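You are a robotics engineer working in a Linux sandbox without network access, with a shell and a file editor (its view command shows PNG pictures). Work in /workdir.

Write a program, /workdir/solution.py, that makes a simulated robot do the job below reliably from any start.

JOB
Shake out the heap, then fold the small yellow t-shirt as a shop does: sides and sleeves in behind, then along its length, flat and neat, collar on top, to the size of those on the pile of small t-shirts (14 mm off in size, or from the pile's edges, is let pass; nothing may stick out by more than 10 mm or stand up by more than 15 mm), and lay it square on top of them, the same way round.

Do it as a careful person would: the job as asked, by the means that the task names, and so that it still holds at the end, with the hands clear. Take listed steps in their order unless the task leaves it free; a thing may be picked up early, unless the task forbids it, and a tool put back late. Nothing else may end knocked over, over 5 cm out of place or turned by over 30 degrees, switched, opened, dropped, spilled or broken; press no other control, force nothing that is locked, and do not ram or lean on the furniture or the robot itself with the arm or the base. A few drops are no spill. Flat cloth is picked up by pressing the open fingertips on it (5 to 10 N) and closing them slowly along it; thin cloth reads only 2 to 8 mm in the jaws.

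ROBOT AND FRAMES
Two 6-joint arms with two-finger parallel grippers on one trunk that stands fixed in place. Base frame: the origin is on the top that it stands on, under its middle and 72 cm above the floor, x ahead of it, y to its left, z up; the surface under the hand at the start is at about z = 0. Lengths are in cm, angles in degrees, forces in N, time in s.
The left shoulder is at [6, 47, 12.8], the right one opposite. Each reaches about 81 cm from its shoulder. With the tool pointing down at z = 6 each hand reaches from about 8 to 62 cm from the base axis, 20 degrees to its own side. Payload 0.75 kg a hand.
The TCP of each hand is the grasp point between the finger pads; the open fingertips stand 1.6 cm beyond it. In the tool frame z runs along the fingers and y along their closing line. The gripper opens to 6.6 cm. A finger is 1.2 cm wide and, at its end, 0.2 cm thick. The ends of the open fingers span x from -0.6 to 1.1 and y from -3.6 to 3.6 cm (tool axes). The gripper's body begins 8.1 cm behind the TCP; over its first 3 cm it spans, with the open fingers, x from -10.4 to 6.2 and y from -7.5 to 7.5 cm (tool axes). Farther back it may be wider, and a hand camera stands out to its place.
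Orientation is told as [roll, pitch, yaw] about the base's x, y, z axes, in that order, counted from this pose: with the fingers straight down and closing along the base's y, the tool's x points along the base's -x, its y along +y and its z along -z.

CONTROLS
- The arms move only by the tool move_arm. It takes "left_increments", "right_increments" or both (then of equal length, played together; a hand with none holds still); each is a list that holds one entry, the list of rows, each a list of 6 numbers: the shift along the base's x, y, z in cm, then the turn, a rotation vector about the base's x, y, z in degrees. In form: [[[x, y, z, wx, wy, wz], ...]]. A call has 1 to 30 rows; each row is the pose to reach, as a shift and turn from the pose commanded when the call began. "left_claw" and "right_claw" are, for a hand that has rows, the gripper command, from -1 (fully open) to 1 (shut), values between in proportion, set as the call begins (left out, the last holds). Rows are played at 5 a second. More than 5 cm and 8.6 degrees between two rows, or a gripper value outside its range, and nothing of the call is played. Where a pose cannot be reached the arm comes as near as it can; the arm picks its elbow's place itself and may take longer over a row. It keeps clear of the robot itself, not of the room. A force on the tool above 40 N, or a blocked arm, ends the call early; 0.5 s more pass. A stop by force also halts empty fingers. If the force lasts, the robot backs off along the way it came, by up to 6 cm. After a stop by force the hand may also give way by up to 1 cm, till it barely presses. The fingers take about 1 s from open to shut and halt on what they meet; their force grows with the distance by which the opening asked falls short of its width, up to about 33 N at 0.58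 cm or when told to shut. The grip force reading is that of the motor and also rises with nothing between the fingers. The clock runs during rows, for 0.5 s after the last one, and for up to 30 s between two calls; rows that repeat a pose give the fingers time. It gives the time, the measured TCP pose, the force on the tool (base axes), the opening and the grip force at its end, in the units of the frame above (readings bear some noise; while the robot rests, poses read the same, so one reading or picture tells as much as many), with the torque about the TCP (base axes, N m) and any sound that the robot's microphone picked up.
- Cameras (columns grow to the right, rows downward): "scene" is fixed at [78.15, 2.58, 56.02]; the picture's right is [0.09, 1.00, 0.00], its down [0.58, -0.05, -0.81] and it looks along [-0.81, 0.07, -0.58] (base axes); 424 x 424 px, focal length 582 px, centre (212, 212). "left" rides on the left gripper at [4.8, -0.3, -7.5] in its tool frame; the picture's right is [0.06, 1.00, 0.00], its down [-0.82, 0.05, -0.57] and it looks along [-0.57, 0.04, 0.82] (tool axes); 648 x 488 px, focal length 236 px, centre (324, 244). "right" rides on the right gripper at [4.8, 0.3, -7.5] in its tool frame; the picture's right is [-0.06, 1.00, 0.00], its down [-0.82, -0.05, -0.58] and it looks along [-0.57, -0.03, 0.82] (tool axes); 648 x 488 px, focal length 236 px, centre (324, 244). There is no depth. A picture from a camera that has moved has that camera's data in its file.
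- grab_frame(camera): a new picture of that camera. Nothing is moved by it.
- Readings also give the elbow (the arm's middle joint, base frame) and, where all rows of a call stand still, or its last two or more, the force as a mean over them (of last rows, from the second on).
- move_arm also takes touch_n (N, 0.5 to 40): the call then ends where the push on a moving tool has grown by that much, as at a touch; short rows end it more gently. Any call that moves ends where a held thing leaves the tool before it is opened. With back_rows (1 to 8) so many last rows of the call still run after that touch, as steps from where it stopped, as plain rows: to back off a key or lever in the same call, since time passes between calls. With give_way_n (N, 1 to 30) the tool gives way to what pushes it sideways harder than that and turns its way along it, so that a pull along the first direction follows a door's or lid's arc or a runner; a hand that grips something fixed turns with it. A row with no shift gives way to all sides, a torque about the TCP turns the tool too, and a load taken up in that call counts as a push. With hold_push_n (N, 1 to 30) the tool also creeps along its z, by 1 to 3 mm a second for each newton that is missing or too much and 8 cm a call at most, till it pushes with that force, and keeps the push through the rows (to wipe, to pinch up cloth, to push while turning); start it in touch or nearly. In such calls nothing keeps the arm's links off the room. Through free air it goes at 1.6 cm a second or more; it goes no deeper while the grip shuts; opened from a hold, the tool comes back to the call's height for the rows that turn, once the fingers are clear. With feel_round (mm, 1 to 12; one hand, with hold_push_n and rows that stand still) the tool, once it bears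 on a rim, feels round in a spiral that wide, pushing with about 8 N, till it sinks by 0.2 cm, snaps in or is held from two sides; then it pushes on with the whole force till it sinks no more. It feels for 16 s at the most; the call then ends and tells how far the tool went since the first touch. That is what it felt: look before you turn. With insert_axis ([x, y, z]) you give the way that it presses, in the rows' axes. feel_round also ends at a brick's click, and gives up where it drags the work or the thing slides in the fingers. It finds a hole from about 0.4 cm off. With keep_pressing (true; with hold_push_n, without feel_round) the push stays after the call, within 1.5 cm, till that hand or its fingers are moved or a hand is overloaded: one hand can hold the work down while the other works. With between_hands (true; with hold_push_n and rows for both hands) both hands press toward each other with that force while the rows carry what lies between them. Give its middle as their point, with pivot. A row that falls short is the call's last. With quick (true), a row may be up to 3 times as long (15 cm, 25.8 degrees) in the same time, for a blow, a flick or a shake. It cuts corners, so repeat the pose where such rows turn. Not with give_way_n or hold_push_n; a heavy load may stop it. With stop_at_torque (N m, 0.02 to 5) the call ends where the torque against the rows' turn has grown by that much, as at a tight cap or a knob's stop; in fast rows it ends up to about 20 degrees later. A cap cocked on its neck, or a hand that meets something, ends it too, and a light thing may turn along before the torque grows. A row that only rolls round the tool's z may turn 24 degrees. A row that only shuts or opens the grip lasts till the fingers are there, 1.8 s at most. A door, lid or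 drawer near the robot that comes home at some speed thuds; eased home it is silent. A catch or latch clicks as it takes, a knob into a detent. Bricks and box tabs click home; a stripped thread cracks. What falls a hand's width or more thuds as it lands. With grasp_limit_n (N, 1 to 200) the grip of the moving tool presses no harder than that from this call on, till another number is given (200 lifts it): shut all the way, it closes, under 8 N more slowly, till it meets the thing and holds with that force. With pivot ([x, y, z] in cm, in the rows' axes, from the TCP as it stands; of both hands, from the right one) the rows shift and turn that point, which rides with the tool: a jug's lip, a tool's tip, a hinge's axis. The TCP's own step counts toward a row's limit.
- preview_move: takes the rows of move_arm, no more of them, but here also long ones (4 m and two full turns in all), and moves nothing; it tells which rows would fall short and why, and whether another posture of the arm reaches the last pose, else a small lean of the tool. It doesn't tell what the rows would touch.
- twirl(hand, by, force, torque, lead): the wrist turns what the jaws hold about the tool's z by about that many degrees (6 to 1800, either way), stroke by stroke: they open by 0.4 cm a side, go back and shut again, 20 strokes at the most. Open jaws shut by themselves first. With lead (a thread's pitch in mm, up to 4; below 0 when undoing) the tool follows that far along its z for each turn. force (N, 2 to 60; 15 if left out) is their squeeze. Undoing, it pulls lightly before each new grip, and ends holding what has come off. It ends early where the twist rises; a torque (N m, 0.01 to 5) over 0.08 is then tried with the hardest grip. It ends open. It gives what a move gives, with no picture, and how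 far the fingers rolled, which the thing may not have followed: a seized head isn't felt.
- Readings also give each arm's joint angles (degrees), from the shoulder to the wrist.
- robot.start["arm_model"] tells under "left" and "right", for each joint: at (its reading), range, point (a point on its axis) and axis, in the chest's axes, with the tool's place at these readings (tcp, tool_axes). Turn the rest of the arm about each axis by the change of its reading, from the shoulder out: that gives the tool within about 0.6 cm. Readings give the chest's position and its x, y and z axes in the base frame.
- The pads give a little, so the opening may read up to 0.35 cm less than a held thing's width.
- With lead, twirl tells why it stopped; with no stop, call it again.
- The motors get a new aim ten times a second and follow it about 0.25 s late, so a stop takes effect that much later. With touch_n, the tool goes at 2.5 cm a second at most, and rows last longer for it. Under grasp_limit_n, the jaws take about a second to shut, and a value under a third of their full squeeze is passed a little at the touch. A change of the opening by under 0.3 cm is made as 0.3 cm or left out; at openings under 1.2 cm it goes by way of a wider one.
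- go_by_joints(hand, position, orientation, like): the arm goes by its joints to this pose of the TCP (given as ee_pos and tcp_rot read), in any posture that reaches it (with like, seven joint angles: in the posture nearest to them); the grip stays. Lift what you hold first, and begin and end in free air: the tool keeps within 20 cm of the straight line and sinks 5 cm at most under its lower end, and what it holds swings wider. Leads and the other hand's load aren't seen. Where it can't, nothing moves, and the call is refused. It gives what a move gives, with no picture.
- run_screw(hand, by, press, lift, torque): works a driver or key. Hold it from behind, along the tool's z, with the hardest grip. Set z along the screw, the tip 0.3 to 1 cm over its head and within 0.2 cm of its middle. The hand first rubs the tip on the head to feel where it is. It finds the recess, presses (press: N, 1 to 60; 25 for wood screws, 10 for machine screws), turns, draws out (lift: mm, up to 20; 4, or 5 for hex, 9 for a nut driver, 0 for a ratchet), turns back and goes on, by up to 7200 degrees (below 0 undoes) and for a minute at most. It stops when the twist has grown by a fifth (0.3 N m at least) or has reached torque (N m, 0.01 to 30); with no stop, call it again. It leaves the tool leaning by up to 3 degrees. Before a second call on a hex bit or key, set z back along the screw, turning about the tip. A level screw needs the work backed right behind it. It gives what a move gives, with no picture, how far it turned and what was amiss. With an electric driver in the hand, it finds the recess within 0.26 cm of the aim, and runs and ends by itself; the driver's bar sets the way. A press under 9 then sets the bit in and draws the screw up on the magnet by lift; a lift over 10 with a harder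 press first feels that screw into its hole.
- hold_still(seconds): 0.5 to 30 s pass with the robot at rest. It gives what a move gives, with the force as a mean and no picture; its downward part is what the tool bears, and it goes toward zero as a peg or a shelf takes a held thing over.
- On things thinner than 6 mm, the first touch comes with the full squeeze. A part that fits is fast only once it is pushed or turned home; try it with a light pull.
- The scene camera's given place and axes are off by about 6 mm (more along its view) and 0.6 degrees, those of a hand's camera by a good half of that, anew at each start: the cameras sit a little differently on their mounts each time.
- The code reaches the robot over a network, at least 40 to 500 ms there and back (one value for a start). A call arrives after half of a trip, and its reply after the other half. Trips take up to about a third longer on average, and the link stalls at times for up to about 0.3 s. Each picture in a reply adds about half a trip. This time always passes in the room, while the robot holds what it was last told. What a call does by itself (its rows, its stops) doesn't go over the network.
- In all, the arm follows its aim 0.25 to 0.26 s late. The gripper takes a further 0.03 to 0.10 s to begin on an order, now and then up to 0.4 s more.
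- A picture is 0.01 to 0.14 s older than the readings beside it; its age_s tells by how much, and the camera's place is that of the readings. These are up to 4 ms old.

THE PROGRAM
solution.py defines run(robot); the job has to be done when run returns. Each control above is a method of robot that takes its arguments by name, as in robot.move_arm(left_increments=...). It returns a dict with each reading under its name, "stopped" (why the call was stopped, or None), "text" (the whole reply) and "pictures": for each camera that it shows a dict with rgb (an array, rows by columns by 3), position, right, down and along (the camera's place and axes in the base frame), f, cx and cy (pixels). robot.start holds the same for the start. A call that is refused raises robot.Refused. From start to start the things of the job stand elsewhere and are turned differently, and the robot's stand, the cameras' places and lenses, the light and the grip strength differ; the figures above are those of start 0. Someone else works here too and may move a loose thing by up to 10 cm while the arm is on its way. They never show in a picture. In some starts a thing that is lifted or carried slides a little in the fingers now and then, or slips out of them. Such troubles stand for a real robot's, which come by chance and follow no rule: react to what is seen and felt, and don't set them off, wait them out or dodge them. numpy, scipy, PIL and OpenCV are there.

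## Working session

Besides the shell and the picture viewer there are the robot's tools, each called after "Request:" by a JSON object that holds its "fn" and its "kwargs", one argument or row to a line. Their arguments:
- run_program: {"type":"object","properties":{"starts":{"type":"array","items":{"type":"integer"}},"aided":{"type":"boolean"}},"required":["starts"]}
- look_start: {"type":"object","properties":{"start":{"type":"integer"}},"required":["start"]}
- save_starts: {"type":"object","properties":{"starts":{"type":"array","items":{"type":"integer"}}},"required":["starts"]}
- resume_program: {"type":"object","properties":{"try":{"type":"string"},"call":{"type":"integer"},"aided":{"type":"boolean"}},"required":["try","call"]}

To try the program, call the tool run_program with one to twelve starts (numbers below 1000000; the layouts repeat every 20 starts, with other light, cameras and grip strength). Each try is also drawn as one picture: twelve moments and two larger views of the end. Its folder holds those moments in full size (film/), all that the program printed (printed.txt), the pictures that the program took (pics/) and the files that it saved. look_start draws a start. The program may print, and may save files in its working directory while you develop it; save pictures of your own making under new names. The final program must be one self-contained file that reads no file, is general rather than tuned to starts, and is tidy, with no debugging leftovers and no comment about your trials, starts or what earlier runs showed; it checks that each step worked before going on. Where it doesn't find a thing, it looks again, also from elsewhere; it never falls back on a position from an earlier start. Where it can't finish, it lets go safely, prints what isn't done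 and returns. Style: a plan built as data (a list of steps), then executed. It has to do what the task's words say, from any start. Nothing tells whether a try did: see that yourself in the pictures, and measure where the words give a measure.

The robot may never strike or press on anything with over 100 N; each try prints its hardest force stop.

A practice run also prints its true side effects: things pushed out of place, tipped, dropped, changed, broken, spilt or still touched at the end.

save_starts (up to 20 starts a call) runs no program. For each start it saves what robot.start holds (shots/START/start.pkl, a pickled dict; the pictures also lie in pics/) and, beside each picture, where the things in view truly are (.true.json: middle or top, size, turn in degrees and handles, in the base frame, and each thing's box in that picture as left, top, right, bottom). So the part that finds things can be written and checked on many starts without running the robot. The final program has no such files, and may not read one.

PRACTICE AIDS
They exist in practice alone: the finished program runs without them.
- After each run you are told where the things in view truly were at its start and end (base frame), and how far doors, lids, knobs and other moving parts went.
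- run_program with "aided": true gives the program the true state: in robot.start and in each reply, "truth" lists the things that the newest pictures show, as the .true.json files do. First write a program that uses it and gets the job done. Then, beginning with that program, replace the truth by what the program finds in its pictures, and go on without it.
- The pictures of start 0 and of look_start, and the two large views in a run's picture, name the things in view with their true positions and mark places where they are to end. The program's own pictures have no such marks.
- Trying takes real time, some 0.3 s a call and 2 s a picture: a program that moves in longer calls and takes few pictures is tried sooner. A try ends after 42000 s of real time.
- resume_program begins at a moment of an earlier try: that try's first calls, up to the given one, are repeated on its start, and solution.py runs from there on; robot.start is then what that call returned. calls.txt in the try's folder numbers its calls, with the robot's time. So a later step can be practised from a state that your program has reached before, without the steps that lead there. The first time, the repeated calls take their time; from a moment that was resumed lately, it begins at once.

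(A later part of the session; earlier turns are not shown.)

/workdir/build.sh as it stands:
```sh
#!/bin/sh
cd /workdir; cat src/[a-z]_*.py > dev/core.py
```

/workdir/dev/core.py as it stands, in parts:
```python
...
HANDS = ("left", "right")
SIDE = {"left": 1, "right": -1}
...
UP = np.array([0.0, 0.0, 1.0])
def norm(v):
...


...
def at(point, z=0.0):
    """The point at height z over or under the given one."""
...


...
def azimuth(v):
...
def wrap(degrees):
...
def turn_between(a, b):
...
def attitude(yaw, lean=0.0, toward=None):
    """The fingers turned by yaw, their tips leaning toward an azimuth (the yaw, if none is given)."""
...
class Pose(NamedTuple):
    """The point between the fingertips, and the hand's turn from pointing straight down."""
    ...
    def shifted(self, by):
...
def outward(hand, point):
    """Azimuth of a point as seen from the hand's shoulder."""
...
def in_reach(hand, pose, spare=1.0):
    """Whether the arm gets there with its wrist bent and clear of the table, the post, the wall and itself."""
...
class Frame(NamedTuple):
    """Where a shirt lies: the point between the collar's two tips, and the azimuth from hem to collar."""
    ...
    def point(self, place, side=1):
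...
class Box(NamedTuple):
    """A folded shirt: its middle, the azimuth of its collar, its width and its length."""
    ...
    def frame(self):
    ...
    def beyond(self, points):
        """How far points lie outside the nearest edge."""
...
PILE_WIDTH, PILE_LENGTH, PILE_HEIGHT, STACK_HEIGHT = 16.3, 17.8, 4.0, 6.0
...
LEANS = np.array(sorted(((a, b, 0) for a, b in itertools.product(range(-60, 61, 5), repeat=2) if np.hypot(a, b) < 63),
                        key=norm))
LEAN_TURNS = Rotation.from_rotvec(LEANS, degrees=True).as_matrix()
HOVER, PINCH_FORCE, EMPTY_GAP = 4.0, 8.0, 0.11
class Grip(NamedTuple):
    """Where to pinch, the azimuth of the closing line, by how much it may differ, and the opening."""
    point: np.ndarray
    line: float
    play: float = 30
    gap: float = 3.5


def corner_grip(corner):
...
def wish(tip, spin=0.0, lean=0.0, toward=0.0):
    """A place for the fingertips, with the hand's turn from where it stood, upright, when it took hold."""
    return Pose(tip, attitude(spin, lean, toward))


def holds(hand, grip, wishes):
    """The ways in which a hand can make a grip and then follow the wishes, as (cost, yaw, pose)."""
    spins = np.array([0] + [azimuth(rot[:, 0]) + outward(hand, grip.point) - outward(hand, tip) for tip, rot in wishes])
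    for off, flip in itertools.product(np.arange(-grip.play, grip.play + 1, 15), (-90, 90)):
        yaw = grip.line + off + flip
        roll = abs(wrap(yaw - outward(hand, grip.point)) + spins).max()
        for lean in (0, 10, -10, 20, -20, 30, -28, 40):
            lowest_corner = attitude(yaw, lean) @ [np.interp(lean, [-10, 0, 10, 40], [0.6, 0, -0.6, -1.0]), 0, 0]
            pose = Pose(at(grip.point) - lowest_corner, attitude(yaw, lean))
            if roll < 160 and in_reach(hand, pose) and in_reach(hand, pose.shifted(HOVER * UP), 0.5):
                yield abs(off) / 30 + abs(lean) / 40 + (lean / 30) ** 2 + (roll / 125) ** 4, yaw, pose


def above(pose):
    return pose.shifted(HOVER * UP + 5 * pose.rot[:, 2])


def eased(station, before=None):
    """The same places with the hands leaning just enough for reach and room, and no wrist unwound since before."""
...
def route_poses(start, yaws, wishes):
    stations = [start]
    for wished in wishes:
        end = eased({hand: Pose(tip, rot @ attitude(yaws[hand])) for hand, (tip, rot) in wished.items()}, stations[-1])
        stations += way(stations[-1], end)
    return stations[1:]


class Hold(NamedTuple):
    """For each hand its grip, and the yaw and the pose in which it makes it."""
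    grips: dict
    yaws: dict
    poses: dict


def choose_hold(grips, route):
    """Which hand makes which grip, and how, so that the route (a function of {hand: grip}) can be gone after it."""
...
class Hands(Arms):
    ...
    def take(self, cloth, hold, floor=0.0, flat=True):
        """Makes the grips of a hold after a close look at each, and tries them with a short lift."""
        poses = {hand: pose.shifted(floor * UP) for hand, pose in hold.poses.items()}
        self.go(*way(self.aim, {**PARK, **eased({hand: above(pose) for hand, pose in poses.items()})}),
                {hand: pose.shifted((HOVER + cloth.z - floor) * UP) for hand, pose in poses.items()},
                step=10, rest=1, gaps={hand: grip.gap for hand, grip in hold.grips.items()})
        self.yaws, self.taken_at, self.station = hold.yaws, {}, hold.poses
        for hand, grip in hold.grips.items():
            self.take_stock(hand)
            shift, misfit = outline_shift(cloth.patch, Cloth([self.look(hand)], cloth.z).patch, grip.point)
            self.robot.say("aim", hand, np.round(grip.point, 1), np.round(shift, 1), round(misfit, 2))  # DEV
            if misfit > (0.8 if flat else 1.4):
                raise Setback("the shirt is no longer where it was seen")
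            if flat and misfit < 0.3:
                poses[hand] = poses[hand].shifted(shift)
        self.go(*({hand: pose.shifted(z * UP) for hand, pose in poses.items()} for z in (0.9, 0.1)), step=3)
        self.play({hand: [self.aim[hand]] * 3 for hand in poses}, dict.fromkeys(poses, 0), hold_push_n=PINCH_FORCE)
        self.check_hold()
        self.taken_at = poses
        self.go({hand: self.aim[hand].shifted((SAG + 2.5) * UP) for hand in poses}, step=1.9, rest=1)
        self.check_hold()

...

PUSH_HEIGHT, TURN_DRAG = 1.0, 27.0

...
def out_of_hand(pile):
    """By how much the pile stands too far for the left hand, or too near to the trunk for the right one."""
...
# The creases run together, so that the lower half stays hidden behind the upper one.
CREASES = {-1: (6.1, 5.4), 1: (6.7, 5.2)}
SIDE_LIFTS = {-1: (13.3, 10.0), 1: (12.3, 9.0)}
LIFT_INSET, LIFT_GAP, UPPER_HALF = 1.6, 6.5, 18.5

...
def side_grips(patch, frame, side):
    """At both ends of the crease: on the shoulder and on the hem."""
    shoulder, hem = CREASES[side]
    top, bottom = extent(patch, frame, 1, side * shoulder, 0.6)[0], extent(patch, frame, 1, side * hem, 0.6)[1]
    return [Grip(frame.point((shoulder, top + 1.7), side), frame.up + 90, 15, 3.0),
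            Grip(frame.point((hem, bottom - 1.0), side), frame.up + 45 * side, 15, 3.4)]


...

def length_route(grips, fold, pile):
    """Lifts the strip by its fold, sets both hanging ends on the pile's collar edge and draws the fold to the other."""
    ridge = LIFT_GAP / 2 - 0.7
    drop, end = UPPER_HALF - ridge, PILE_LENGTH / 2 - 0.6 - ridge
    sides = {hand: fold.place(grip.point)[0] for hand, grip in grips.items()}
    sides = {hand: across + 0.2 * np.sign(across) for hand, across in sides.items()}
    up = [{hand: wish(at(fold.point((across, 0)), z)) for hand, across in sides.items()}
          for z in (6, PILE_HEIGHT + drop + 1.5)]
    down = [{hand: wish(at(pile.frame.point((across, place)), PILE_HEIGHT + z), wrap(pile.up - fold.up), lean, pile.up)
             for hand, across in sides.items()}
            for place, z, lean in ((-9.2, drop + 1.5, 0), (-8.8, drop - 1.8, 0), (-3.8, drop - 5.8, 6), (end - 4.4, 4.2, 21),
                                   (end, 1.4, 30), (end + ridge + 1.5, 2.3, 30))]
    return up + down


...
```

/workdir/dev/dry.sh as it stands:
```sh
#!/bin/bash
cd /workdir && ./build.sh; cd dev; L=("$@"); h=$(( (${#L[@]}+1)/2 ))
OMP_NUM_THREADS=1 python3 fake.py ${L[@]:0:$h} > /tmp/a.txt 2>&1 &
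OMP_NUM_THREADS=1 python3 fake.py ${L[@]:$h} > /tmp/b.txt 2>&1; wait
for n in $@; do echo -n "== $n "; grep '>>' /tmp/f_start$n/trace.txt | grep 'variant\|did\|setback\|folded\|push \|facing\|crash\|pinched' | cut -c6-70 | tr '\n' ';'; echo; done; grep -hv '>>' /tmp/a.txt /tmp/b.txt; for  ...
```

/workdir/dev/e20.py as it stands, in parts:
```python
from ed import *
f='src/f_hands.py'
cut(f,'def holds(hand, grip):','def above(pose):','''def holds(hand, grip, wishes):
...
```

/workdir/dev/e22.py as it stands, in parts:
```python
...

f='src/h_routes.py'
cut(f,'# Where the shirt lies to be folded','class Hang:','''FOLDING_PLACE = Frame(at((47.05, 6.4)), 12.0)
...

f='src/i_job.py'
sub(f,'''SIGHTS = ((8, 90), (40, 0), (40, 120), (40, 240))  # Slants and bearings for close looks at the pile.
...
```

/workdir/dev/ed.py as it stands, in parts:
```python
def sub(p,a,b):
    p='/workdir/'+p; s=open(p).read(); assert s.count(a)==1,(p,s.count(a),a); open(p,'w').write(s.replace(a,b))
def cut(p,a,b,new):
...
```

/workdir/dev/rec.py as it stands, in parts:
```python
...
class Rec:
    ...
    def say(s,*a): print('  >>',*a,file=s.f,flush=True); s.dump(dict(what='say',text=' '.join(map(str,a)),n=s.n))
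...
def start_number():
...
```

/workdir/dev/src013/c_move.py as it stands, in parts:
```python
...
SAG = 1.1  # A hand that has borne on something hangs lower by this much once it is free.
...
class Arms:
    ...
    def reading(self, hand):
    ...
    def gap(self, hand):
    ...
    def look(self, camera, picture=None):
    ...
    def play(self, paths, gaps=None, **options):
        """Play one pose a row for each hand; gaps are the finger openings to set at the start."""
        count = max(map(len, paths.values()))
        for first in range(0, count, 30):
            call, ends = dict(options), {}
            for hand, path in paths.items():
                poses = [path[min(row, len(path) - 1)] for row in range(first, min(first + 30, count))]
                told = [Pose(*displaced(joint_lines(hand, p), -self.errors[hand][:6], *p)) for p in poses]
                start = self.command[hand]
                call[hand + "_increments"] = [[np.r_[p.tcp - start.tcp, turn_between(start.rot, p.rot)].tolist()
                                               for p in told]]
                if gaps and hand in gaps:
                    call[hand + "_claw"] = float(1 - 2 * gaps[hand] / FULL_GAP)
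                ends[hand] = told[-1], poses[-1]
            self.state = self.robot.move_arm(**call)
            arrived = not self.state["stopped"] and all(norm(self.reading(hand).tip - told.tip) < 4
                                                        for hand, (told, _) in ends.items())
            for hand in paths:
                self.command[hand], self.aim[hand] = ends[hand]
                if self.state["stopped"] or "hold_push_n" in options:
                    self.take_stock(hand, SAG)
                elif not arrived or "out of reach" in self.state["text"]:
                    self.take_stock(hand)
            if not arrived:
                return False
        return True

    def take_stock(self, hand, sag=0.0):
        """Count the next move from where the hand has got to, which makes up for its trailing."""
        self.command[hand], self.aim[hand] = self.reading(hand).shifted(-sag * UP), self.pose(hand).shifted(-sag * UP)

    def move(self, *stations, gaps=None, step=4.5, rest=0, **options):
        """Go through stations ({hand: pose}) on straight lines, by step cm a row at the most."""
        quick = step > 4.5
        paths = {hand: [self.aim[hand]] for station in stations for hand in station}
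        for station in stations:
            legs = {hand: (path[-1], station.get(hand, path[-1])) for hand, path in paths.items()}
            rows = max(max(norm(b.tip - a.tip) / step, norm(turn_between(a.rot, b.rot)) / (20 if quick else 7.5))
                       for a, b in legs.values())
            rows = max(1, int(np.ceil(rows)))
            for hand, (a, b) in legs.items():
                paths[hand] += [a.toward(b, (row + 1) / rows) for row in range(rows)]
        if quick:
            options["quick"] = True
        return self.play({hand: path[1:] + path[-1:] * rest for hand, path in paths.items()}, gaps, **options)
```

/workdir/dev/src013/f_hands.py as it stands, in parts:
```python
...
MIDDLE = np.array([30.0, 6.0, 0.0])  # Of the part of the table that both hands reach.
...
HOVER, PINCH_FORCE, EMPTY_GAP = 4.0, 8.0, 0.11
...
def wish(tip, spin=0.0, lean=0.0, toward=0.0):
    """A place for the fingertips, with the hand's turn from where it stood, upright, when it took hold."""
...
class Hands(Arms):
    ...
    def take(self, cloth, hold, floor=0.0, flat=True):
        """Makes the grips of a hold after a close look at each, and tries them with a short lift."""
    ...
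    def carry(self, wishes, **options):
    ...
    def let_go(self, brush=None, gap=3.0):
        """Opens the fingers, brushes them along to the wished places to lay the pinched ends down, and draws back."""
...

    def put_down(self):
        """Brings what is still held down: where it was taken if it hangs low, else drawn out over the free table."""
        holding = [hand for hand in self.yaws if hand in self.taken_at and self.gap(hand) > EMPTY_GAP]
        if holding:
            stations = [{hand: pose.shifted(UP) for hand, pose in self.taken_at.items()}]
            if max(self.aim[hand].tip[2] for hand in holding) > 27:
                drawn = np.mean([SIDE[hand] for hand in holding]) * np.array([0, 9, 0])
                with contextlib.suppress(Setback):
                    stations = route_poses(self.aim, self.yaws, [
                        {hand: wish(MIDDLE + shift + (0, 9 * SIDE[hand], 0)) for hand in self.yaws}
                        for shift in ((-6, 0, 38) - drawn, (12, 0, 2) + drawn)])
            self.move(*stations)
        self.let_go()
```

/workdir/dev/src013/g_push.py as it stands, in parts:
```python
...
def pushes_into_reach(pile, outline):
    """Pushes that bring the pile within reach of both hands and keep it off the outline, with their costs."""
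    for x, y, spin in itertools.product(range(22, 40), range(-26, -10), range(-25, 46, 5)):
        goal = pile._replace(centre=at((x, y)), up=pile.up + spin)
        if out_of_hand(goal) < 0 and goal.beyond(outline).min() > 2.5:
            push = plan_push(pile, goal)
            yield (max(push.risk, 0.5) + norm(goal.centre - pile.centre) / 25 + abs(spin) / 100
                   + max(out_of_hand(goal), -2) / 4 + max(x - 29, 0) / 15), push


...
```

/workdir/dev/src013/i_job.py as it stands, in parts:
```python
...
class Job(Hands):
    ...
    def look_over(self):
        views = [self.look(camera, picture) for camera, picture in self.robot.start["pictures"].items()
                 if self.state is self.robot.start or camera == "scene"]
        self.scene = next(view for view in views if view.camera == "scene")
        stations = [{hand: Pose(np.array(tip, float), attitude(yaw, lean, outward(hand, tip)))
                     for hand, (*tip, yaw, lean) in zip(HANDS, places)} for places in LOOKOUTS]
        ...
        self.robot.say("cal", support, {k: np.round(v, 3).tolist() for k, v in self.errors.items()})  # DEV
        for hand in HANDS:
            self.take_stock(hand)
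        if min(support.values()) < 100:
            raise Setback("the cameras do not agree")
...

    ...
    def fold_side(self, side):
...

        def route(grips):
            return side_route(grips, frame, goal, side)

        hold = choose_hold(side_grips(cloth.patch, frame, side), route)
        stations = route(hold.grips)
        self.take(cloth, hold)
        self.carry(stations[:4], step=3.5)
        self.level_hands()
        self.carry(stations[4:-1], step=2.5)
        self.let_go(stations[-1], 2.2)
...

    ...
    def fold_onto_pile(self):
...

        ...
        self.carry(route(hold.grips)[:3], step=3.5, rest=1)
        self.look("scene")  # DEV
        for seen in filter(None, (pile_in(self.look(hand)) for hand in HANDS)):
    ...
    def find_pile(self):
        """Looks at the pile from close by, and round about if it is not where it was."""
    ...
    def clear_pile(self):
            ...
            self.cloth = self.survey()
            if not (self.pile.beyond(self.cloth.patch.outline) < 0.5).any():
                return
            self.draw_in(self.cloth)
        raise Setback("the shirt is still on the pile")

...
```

```bash
cd /workdir/dev; cat > e40.py <<'EOF'
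from ed import *
f='src/f_hands.py'
sub(f,'''    """Where to pinch, the azimuth of the closing line, by how much it may differ, and the opening."""
    point: np.ndarray
    line: float
    play: float = 30
    gap: float = 3.5
''','''    """Where to pinch, the azimuth of the closing line, by how much it may differ, and the opening."""
    point: np.ndarray
    line: float
    play: float = 30
    gap: float = 3.5
    keeps_lean: bool = False  # Pinched cloth turns with the fingers, so a hand that rights itself spreads it.
''')
sub(f,'''    """A place for the fingertips, with the hand's turn from where it stood, upright, when it took hold."""''',
'''    """A place for the fingertips, with the hand's turn from its stance: the yaw and lean in which it carries."""''')
cut(f,'def holds(','def above(','''def strain(hand, stance, wishes):
    """By how many degrees, on average, the hand has to lean away from the wishes to reach them."""
    fits = [in_reach(hand, Pose(tip, LEAN_TURNS @ rot @ attitude(*stance))) for tip, rot in wishes]
    return np.where(fits, norm(LEANS), 180).min(1).mean()


def holds(hand, grip, wishes):
    """The ways in which a hand can make a grip and then follow the wishes, as (cost, stance, pose)."""
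    spins = np.array([0] + [azimuth(rot[:, 0]) + outward(hand, grip.point) - outward(hand, tip) for tip, rot in wishes])
    for off, flip in itertools.product(np.arange(-grip.play, grip.play + 1, 15), (-90, 90)):
        yaw = grip.line + off + flip
        roll = abs(wrap(yaw - outward(hand, grip.point)) + spins).max()
        for lean in (0, 10, -10, 20, -20, 30, -28, 40):
            lowest_corner = attitude(yaw, lean) @ [np.interp(lean, [-10, 0, 10, 40], [0.6, 0, -0.6, -1.0]), 0, 0]
            pose, stance = Pose(at(grip.point) - lowest_corner, attitude(yaw, lean)), (yaw, lean * grip.keeps_lean)
            if roll < 160 and in_reach(hand, pose) and in_reach(hand, pose.shifted(HOVER * UP), 0.5):
                cost = abs(off) / 30 + abs(lean) / 40 + (lean / 30) ** 2 + (roll / 125) ** 4
                yield cost + (strain(hand, stance, wishes) if grip.keeps_lean else 0), stance, pose


''')
s=open('/workdir/'+f).read()
s=s.replace('attitude(yaws[hand])','attitude(*yaws[hand])').replace('yaws','stances').replace('and the yaw and the pose in which it makes it','its stance, and the pose in which it pinches')
open('/workdir/'+f,'w').write(s)
for g in ('src/h_routes.py','src/i_job.py'):
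    s=open('/workdir/'+g).read().replace('attitude(yaws[hand])','attitude(*yaws[hand])').replace('yaws','stances'); open('/workdir/'+g,'w').write(s)
sub(f,'''        self.taken_at = poses
''','''        self.taken_at = {hand: self.pose(hand) for hand in poses}
''')
h='src/h_routes.py'
cut(h,'def length_route(',None,'''def length_route(span, fold, pile):
    """Lifts the strip by its fold, sets both hanging ends on the pile's collar edge and draws the fold to the other."""
    def station(frame, down, z, lean=0.0, tuck=TUCK):
        return {hand: Pose(at(frame.point((span / 2, down), SIDE[hand]), z),
                           attitude(frame.up - fold.up, lean, frame.up) @ attitude(0, tuck, fold.up - 90 * SIDE[hand]))
                for hand in HANDS}

    ridge = LIFT_GAP / 2 - 0.7
    drop, end = UPPER_HALF - ridge, PILE_LENGTH / 2 - ridge
    return [station(fold, 0, 6, tuck=0), station(fold, 0, PILE_HEIGHT + drop + 1.5)] + [
        station(pile.frame, down, PILE_HEIGHT + z, part * LAYING_LEAN)
        for down, z, part in ((-8.6, drop + 1.5, 0), (-8.2, drop - 1.8, 0), (-3.2, drop - 5.8, 0.2), (end - 4.4, 4.2, 0.7),
                              (end, 1.4, 1), (end + ridge + 1.5, 2.3, 1))]
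''')
sub(h,'LIFT_INSET, LIFT_GAP, UPPER_HALF = 1.6, 6.5, 18.5','''LIFT_INSET, LIFT_GAP, LIFT_STRETCH, UPPER_HALF = 1.3, 6.5, 1.2, 18.5
TUCK, LAYING_LEAN = 7, 25  # The fingertips turn toward each other by TUCK, which keeps the hanging halves narrow.''')
sub(h,'CREASES = {-1: (6.1, 5.4), 1: (6.7, 5.2)}','CREASES = {-1: (6.9, 6.2), 1: (7.1, 5.9)}')
sub(h,'top + 1.7','top + 2.6')
sub('src/g_push.py','PUSH_HEIGHT, TURN_DRAG = 1.0','PUSH_HEIGHT, TURN_DRAG = 1.6')
EOF
python3 e40.py && cd .. && ./build.sh && cd dev && cat > t36.py <<'EOF'
import core
from core import *
import sys
fold=Frame(at((27.3,3.2)),13)
for LL in (30,20):
  core.LAYING_LEAN=LL
  for c,u in (((33.9,-15.2),7),((31.7,-15.7),13),((32,-17.5),26),((36,-15),9),((27.5,-19.5),32),((33,-15),20),((30,-17),25),((35,-15),25)):
    pile=Box(at(c),u,16.3,17.8)
    def route(g):
        if g['left'].point[1]>g['right'].point[1]: return length_route(11.3,fold,pile)
    grips=[Grip(fold.point((a,0)),fold.up,0,6.5,True) for a in (6.3,-6.3)]
    try: H=choose_hold(grips,route)
    except Setback as e: print(c,u,e); continue
    W=route(H.grips); out=[]
    for w in W:
        st={h:Pose(t,r@attitude(*H.stances[h])) for h,(t,r) in w.items()}; E=eased(st)
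        out.append([round(norm(turn_between(st[h].rot,E[h].rot))) for h in HANDS])
    print(LL,c,u,round(out_of_hand(pile),1),{h:tuple(map(round,s)) for h,s in H.stances.items()},np.array(out).T.tolist(),len(route_poses(H.poses,H.stances,W)))
EOF
OMP_NUM_THREADS=1 python3 t36.py
```

```text
30 (33.9, -15.2) 7 -1.0 {'left': (-77, 20), 'right': (103, 40)} [[0, 0, 14, 11, 0, 0, 0, 0], [0, 0, 0, 0, 0, 0, 7, 7]] 8
30 (31.7, -15.7) 13 -2.8 {'left': (-77, 20), 'right': (-77, -28)} [[0, 0, 10, 5, 0, 0, 0, 0], [0, 0, 0, 0, 0, 0, 0, 0]] 8
30 (32, -17.5) 26 -1.8 {'left': (-77, 20), 'right': (-77, -20)} [[0, 0, 7, 5, 0, 0, 5, 11], [0, 0, 0, 0, 0, 0, 0, 0]] 8
30 (36, -15) 9 -0.4 {'left': (-77, 20), 'right': (-77, -28)} [[0, 0, 16, 11, 0, 0, 0, 0], [0, 0, 0, 0, 0, 0, 0, 5]] 8
30 (27.5, -19.5) 32 0.3 {'left': (-77, 20), 'right': (-77, -20)} [[0, 0, 5, 0, 0, 5, 18, 32], [0, 0, 0, 0, 0, 0, 0, 0]] 8
30 (33, -15) 20 -3.9 {'left': (-77, 20), 'right': (-77, -20)} [[0, 0, 7, 5, 0, 0, 0, 0], [0, 0, 0, 0, 0, 0, 0, 0]] 8
30 (30, -17) 25 -3.0 {'left': (-77, 20), 'right': (-77, -20)} [[0, 0, 5, 0, 0, 0, 0, 11], [0, 0, 0, 0, 0, 0, 0, 0]] 8
30 (35, -15) 25 -3.7 {'left': (-77, 20), 'right': (-77, -20)} [[0, 0, 7, 5, 0, 0, 0, 0], [0, 0, 0, 0, 0, 0, 0, 0]] 8
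20 (33.9, -15.2) 7 -1.0 {'left': (-77, 20), 'right': (-77, -20)} [[0, 0, 14, 11, 0, 0, 0, 0], [0, 0, 0, 0, 0, 0, 0, 0]] 8
20 (31.7, -15.7) 13 -2.8 {'left': (-77, 20), 'right': (-77, -20)} [[0, 0, 10, 5, 0, 0, 0, 0], [0, 0, 0, 0, 0, 0, 0, 0]] 8
20 (32, -17.5) 26 -1.8 {'left': (-77, 20), 'right': (-77, -20)} [[0, 0, 7, 5, 0, 0, 0, 5], [0, 0, 0, 0, 0, 0, 0, 0]] 8
20 (36, -15) 9 -0.4 {'left': (-77, 20), 'right': (-77, -20)} [[0, 0, 16, 11, 0, 0, 0, 0], [0, 0, 0, 0, 0, 0, 0, 0]] 8
20 (27.5, -19.5) 32 0.3 {'left': (-77, 20), 'right': (-77, -20)} [[0, 0, 5, 0, 0, 5, 10, 18], [0, 0, 0, 0, 0, 0, 0, 0]] 8
20 (33, -15) 20 -3.9 {'left': (-77, 20), 'right': (-77, -20)} [[0, 0, 7, 5, 0, 0, 0, 0], [0, 0, 0, 0, 0, 0, 0, 0]] 8
20 (30, -17) 25 -3.0 {'left': (-77, 20), 'right': (-77, -20)} [[0, 0, 5, 0, 0, 0, 0, 0], [0, 0, 0, 0, 0, 0, 0, 0]] 8
20 (35, -15) 25 -3.7 {'left': (-77, 20), 'right': (-77, -20)} [[0, 0, 7, 5, 0, 0, 0, 0], [0, 0, 0, 0, 0, 0, 0, 0]] 8
```

```bash
cd /workdir/dev; cat > e41.py <<'EOF'
from ed import *
j='src/i_job.py'
cut(j,'''        def route(grips):
            return length_route''','''        self.look("scene")  # DEV''','''        grips = [Grip(frame.point((across, down)), frame.up, 0, LIFT_GAP, keeps_lean=True)
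                 for across in (left - LIFT_INSET, right + LIFT_INSET)]
        span = left - right - 2 * LIFT_INSET - 1
        self.take(cloth, choose_hold(grips, lambda shares: shares["left"] is grips[0] and length_route(span, fold, self.pile)))
        span = norm(self.taken_at["left"].tip - self.taken_at["right"].tip) + LIFT_STRETCH
        self.robot.say("pinched", [self.gap(h) for h in HANDS], self.stances, round(span, 1))  # DEV
        self.take_stock(*HANDS)
        self.carry(length_route(span, fold, self.pile)[:3], step=3.5, rest=1)
''')
sub(j,'''        stations = route(hold.grips)
        self.carry(stations[2:4], step=3.5)
        for hand in HANDS:
            self.take_stock(hand)
''','''        stations = length_route(span, fold, self.pile)
        self.take_stock(*HANDS)
        self.carry(stations[2:4], step=3.5)
        self.look("scene")  # DEV
        self.take_stock(*HANDS)
''')
s=open('/workdir/'+j).read().replace('''        for hand in HANDS:
            self.take_stock(hand)
''','''        self.take_stock(*HANDS)
'''); open('/workdir/'+j,'w').write(s)
sub(j,'''            if not (self.pile.beyond(self.cloth.patch.outline) < 0.5).any():
                return
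''','''            if not (self.pile.beyond(self.cloth.patch.outline) < 0.5).any():
                with contextlib.suppress(Setback):
                    return self.find_pile()
''')
c='src/c_move.py'
sub(c,'self.take_stock(hand, SAG)','self.take_stock(hand, sag=SAG)')
cut(c,'    def take_stock(','    def move(','''    def take_stock(self, *hands, sag=0.0):
        """Count the next move from where these hands have got to, which makes up for their trailing."""
        for hand in hands:
            self.command[hand] = self.reading(hand).shifted(-sag * UP)
            self.aim[hand] = self.pose(hand).shifted(-sag * UP)

''')
sub(c,'(20 if quick else 7.5)','(20 if quick else 7)')
f='src/f_hands.py'
cut(f,'    def put_down(',None,'''    def put_down(self):
        """Brings what is still held down: where it was taken if that is near, else drawn out over the free table."""
        holding = [hand for hand in self.stances if hand in self.taken_at and self.gap(hand) > EMPTY_GAP]
        carried = [self.aim[hand].tip - self.taken_at[hand].tip for hand in holding]
        if any(shift[2] > 26 or norm(at(shift)) > 15 for shift in carried):
            drawn = np.mean([SIDE[hand] for hand in holding]) * np.array([0, 9, 0])
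            wishes = [{hand: wish(at(self.aim[hand].tip, max(self.aim[hand].tip[2], 24))) for hand in self.stances}]
            wishes += [{hand: wish(MIDDLE + shift + (0, 9 * SIDE[hand], 0)) for hand in self.stances}
                       for shift in ((-6, 0, 38) - drawn, (12, 0, 2) + drawn)]
            with contextlib.suppress(Setback):
                self.move(*route_poses(self.aim, self.stances, wishes))
        elif holding:
            self.move({hand: pose.shifted(UP) for hand, pose in self.taken_at.items()})
        self.let_go()
''')
sub('src/g_push.py','max(out_of_hand(goal), -2) / 4 + max(x - 29, 0) / 15','max(out_of_hand(goal), -3.5) / 3 + max(x - 31, 0) / 15')
EOF
python3 e41.py; grep -n "take_stock" ../src/*.py; ls; cat t30.py | head -20
```

```text
../src/c_move.py:63:                    self.take_stock(hand, sag=SAG)
../src/c_move.py:65:                    self.take_stock(hand)
../src/c_move.py:70:    def take_stock(self, *hands, sag=0.0):
../src/f_hands.py:196:            self.take_stock(hand)
../src/i_job.py:37:        self.take_stock(*HANDS)
../src/i_job.py:148:        self.take_stock(*HANDS)
../src/i_job.py:236:        self.take_stock(*HANDS)
../src/i_job.py:243:        self.take_stock(*HANDS)
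../src/i_job.py:246:        self.take_stock(*HANDS)
../src/i_job.py:291:        self.take_stock(hand)
__pycache__
cal.py
cal_004_start0.pkl
cal_004_start2.pkl
core.py
dry.sh
e20.py
e21.py
e22.py
e40.py
e41.py
ed.py
ex.py
fake.py
fin.py
hang.py
k1.py
lib.py
lite.py
mk.py
mont.py
pin.py
q.py
raw.py
rec.py
rt.py
s007.py
s010.py
s011.py
seq.py
set
show.py
src012
src013
t1.py
t10.py
t11.py
t12.py
t13.py
t14.py
t15.py
t2.py
t20.py
t21.py
t22.py
t23.py
t24.py
t25.py
t26.py
t27.py
t28.py
t29.py
t3.py
t30.py
t31.py
t32.py
t33.py
t34.py
t35.py
t36.py
t4.py
t5.py
t6.py
t7.py
t8.py
t8b.py
t9.py
tr.py
vis.py
from lite import *
for run in runs(*sys.argv[1:]):
    log,err=lite(run)
    for i,e in enumerate(log):
        if e['what']=='say' and e['text'].startswith('push'):
            h=e['text'].split()[1]; a,b=log[i+1],log[i+2]
            if b['what']!='move_arm': continue
            p,q=arms(a,err).pose(h),arms(b,err).pose(h)
            print(run,e['text'][:40].ljust(40),'hover',np.round(p.tip,1),'end',np.round(q.tip,1),'rollz %.1f'%(3.6*abs(q.rot[2,1])),'F',b['reply'][h+'_ft_force'],'STOP' if b['reply']['stopped'] else '')
```

```bash
cd /workdir; cat > solution.py <<'EOF'
import sys; sys.path.insert(0,'/workdir/dev')
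import core, time, traceback, itertools
from rec import Rec, start_number
STARTS=[80,83,84,85,89,91,92,93,94,95,96,99]
D={-1:(6.9,6.2),1:(7.1,5.9)}; F={-1:(7.1,5.6),1:(7.3,5.3)}
V=list(itertools.product((2,7,12),(0.8,2.0),(D,F)))
def run(robot):
    R=Rec(robot,limit=70); n=start_number(); k=STARTS.index(n) if n in STARTS else n%12
    core.TUCK,core.LIFT_STRETCH,core.CREASES=V[k]; R.say('variant',V[k]); core.MOST_LAYINGS=1
    try: core.run(R)
    except TimeoutError: R.say('timeout')
    except Exception: R.say('crash',traceback.format_exc())
EOF
cd dev; time ./dry.sh 80 83 84 85 89 91 62 96
```

```text
== 80 variant (2, 0.8, {-1: (6.9, 6.2), 1: (7.1, 5.9)});facing None [30.  6.  0.] 90;facing None [30.  0.  0.] 90;did hem;facing True [30.  6.  0.] 90;did hem;folded -1;folded 1;push right [ 32. -14.] 8 risk 0.57;pinched [0.4, 0.4] {'left': (np.float64(-78.38169383679927), 30),;folded length 0.1 34.7 14.0;push right [ 29.  -26.8] -22 risk 0.57;
== 83 variant (2, 0.8, {-1: (7.1, 5.6), 1: (7.3, 5.3)});facing None [30.  6.  0.] 110;facing None [30. 12.  0.] 110;did hem;facing True [30.  6.  0.] 110;did hem;folded -1;folded 1;push right [ 30. -16.] 18 risk 0.56;pinched [0.4, 0.4] {'left': (np.float64(-77.98067753541021), 30),;folded length 0.1 34.7 13.3;push right [ 28.  -32.2] -7 risk 0.56;
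== 84 variant (2, 2.0, {-1: (6.9, 6.2), 1: (7.1, 5.9)});facing None [30.  6.  0.] 90;facing None [30.  0.  0.] 90;did hem;facing True [30.  6.  0.] 90;did hem;folded -1;folded 1;push right [ 31. -14.] 11 risk 0.64;pinched [0.4, 0.4] {'left': (np.float64(-77.96685847632642), 30),;folded length -0.0 34.7 13.8;push right [ 27.2 -47.7] 6 risk 0.64;
== 85 variant (2, 2.0, {-1: (7.1, 5.6), 1: (7.3, 5.3)});facing None [30.  6.  0.] 90;facing None [36. 12.  0.] 90;did hem;facing True [30.  6.  0.] 90;did hem;folded -1;folded 1;push right [ 30. -17.] 22 risk 1.4;pinched [0.4, 0.4] {'left': (np.float64(-77.57201111028768), 30),;folded length 0.1 34.7 13.7;push right [ 28.9 -29. ] 32 risk 1.42;
== 89 variant (7, 0.8, {-1: (6.9, 6.2), 1: (7.1, 5.9)});facing None [30.  6.  0.] 110;facing None [36.  6.  0.] 110;did hem;facing True [30.  6.  0.] 110;did hem;folded -1;folded 1;push right [ 32. -14.] 8 risk 1.04;pinched [0.4, 0.4] {'left': (np.float64(-78.45436698059207), 30),;folded length 0.1 34.7 13.9;push right [ 31.1 -24.8] -37 risk 1.04;
== 91 variant (7, 0.8, {-1: (7.1, 5.6), 1: (7.3, 5.3)});facing None [30.  6.  0.] 90;facing None [30.  0.  0.] 90;did hem;facing True [30.  6.  0.] 90;did hem;folded -1;folded 1;push right [ 32. -15.] 19 risk 0.49;pinched [0.4, 0.4] {'left': (np.float64(-78.37882257176605), 30),;folded length 0.1 34.7 13.8;push right [ 36.9 -30.6] -6 risk 0.48;
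== 62 variant (2, 2.0, {-1: (6.9, 6.2), 1: (7.1, 5.9)});facing None [30.  6.  0.] 90;facing None [30. 12.  0.] 90;did hem;facing False [30.  6.  0.] 90;did swap;did hem;folded -1;folded 1;push right [ 30. -17.] 20 risk 0.37;pinched [0.4, 0.4] {'left': (np.float64(-77.55957371914016), 30),;folded length 0.1 34.6 14.2;push right [ 33.8 -41.1] 15 risk 0.38;
== 96 variant (12, 2.0, {-1: (6.9, 6.2), 1: (7.1, 5.9)});facing None [30.  6.  0.] 90;facing None [30. 12.  0.] 90;did hem;facing True [30.  6.  0.] 90;did hem;folded -1;folded 1;push right [ 31. -15.] 14 risk 0.78;pinched [0.4, 0.4] {'left': (np.float64(-78.31697162014957), 30),;folded length 0.0 34.7 14.1;push right [ 33.6 -31.3] -31 risk 0.78;
Not done: the folded shirt is 18 mm off in size and is 33 mm off the pile's edge
80 t 163 off [ 2.2 -1.   2. ]
Not done: the folded shirt is 27 mm off the pile's edge
83 t 162 off [ 2.7 -0.8  2. ]
Not done: the folded shirt is 17 mm off in size and is 29 mm off the pile's edge
84 t 167 off [2.6 0.4 2. ]
Not done: the folded shirt is 25 mm off the pile's edge
85 t 158 off [2.  1.2 2. ]
Not done: the folded shirt is 19 mm off in size and is 33 mm off the pile's edge
89 t 161 off [ 1.8 -1.6  2. ]
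Not done: the folded shirt is 24 mm off the pile's edge
91 t 161 off [ 2.6 -1.   2. ]
Not done: the folded shirt is 24 mm off the pile's edge
62 t 182 off [2.4 0.6 2. ]
Not done: the folded shirt is 33 mm off the pile's edge
96 t 162 off [ 1.9 -1.5  2. ]
real	0m34.135s
user	1m4.727s
sys	0m1.832s
```

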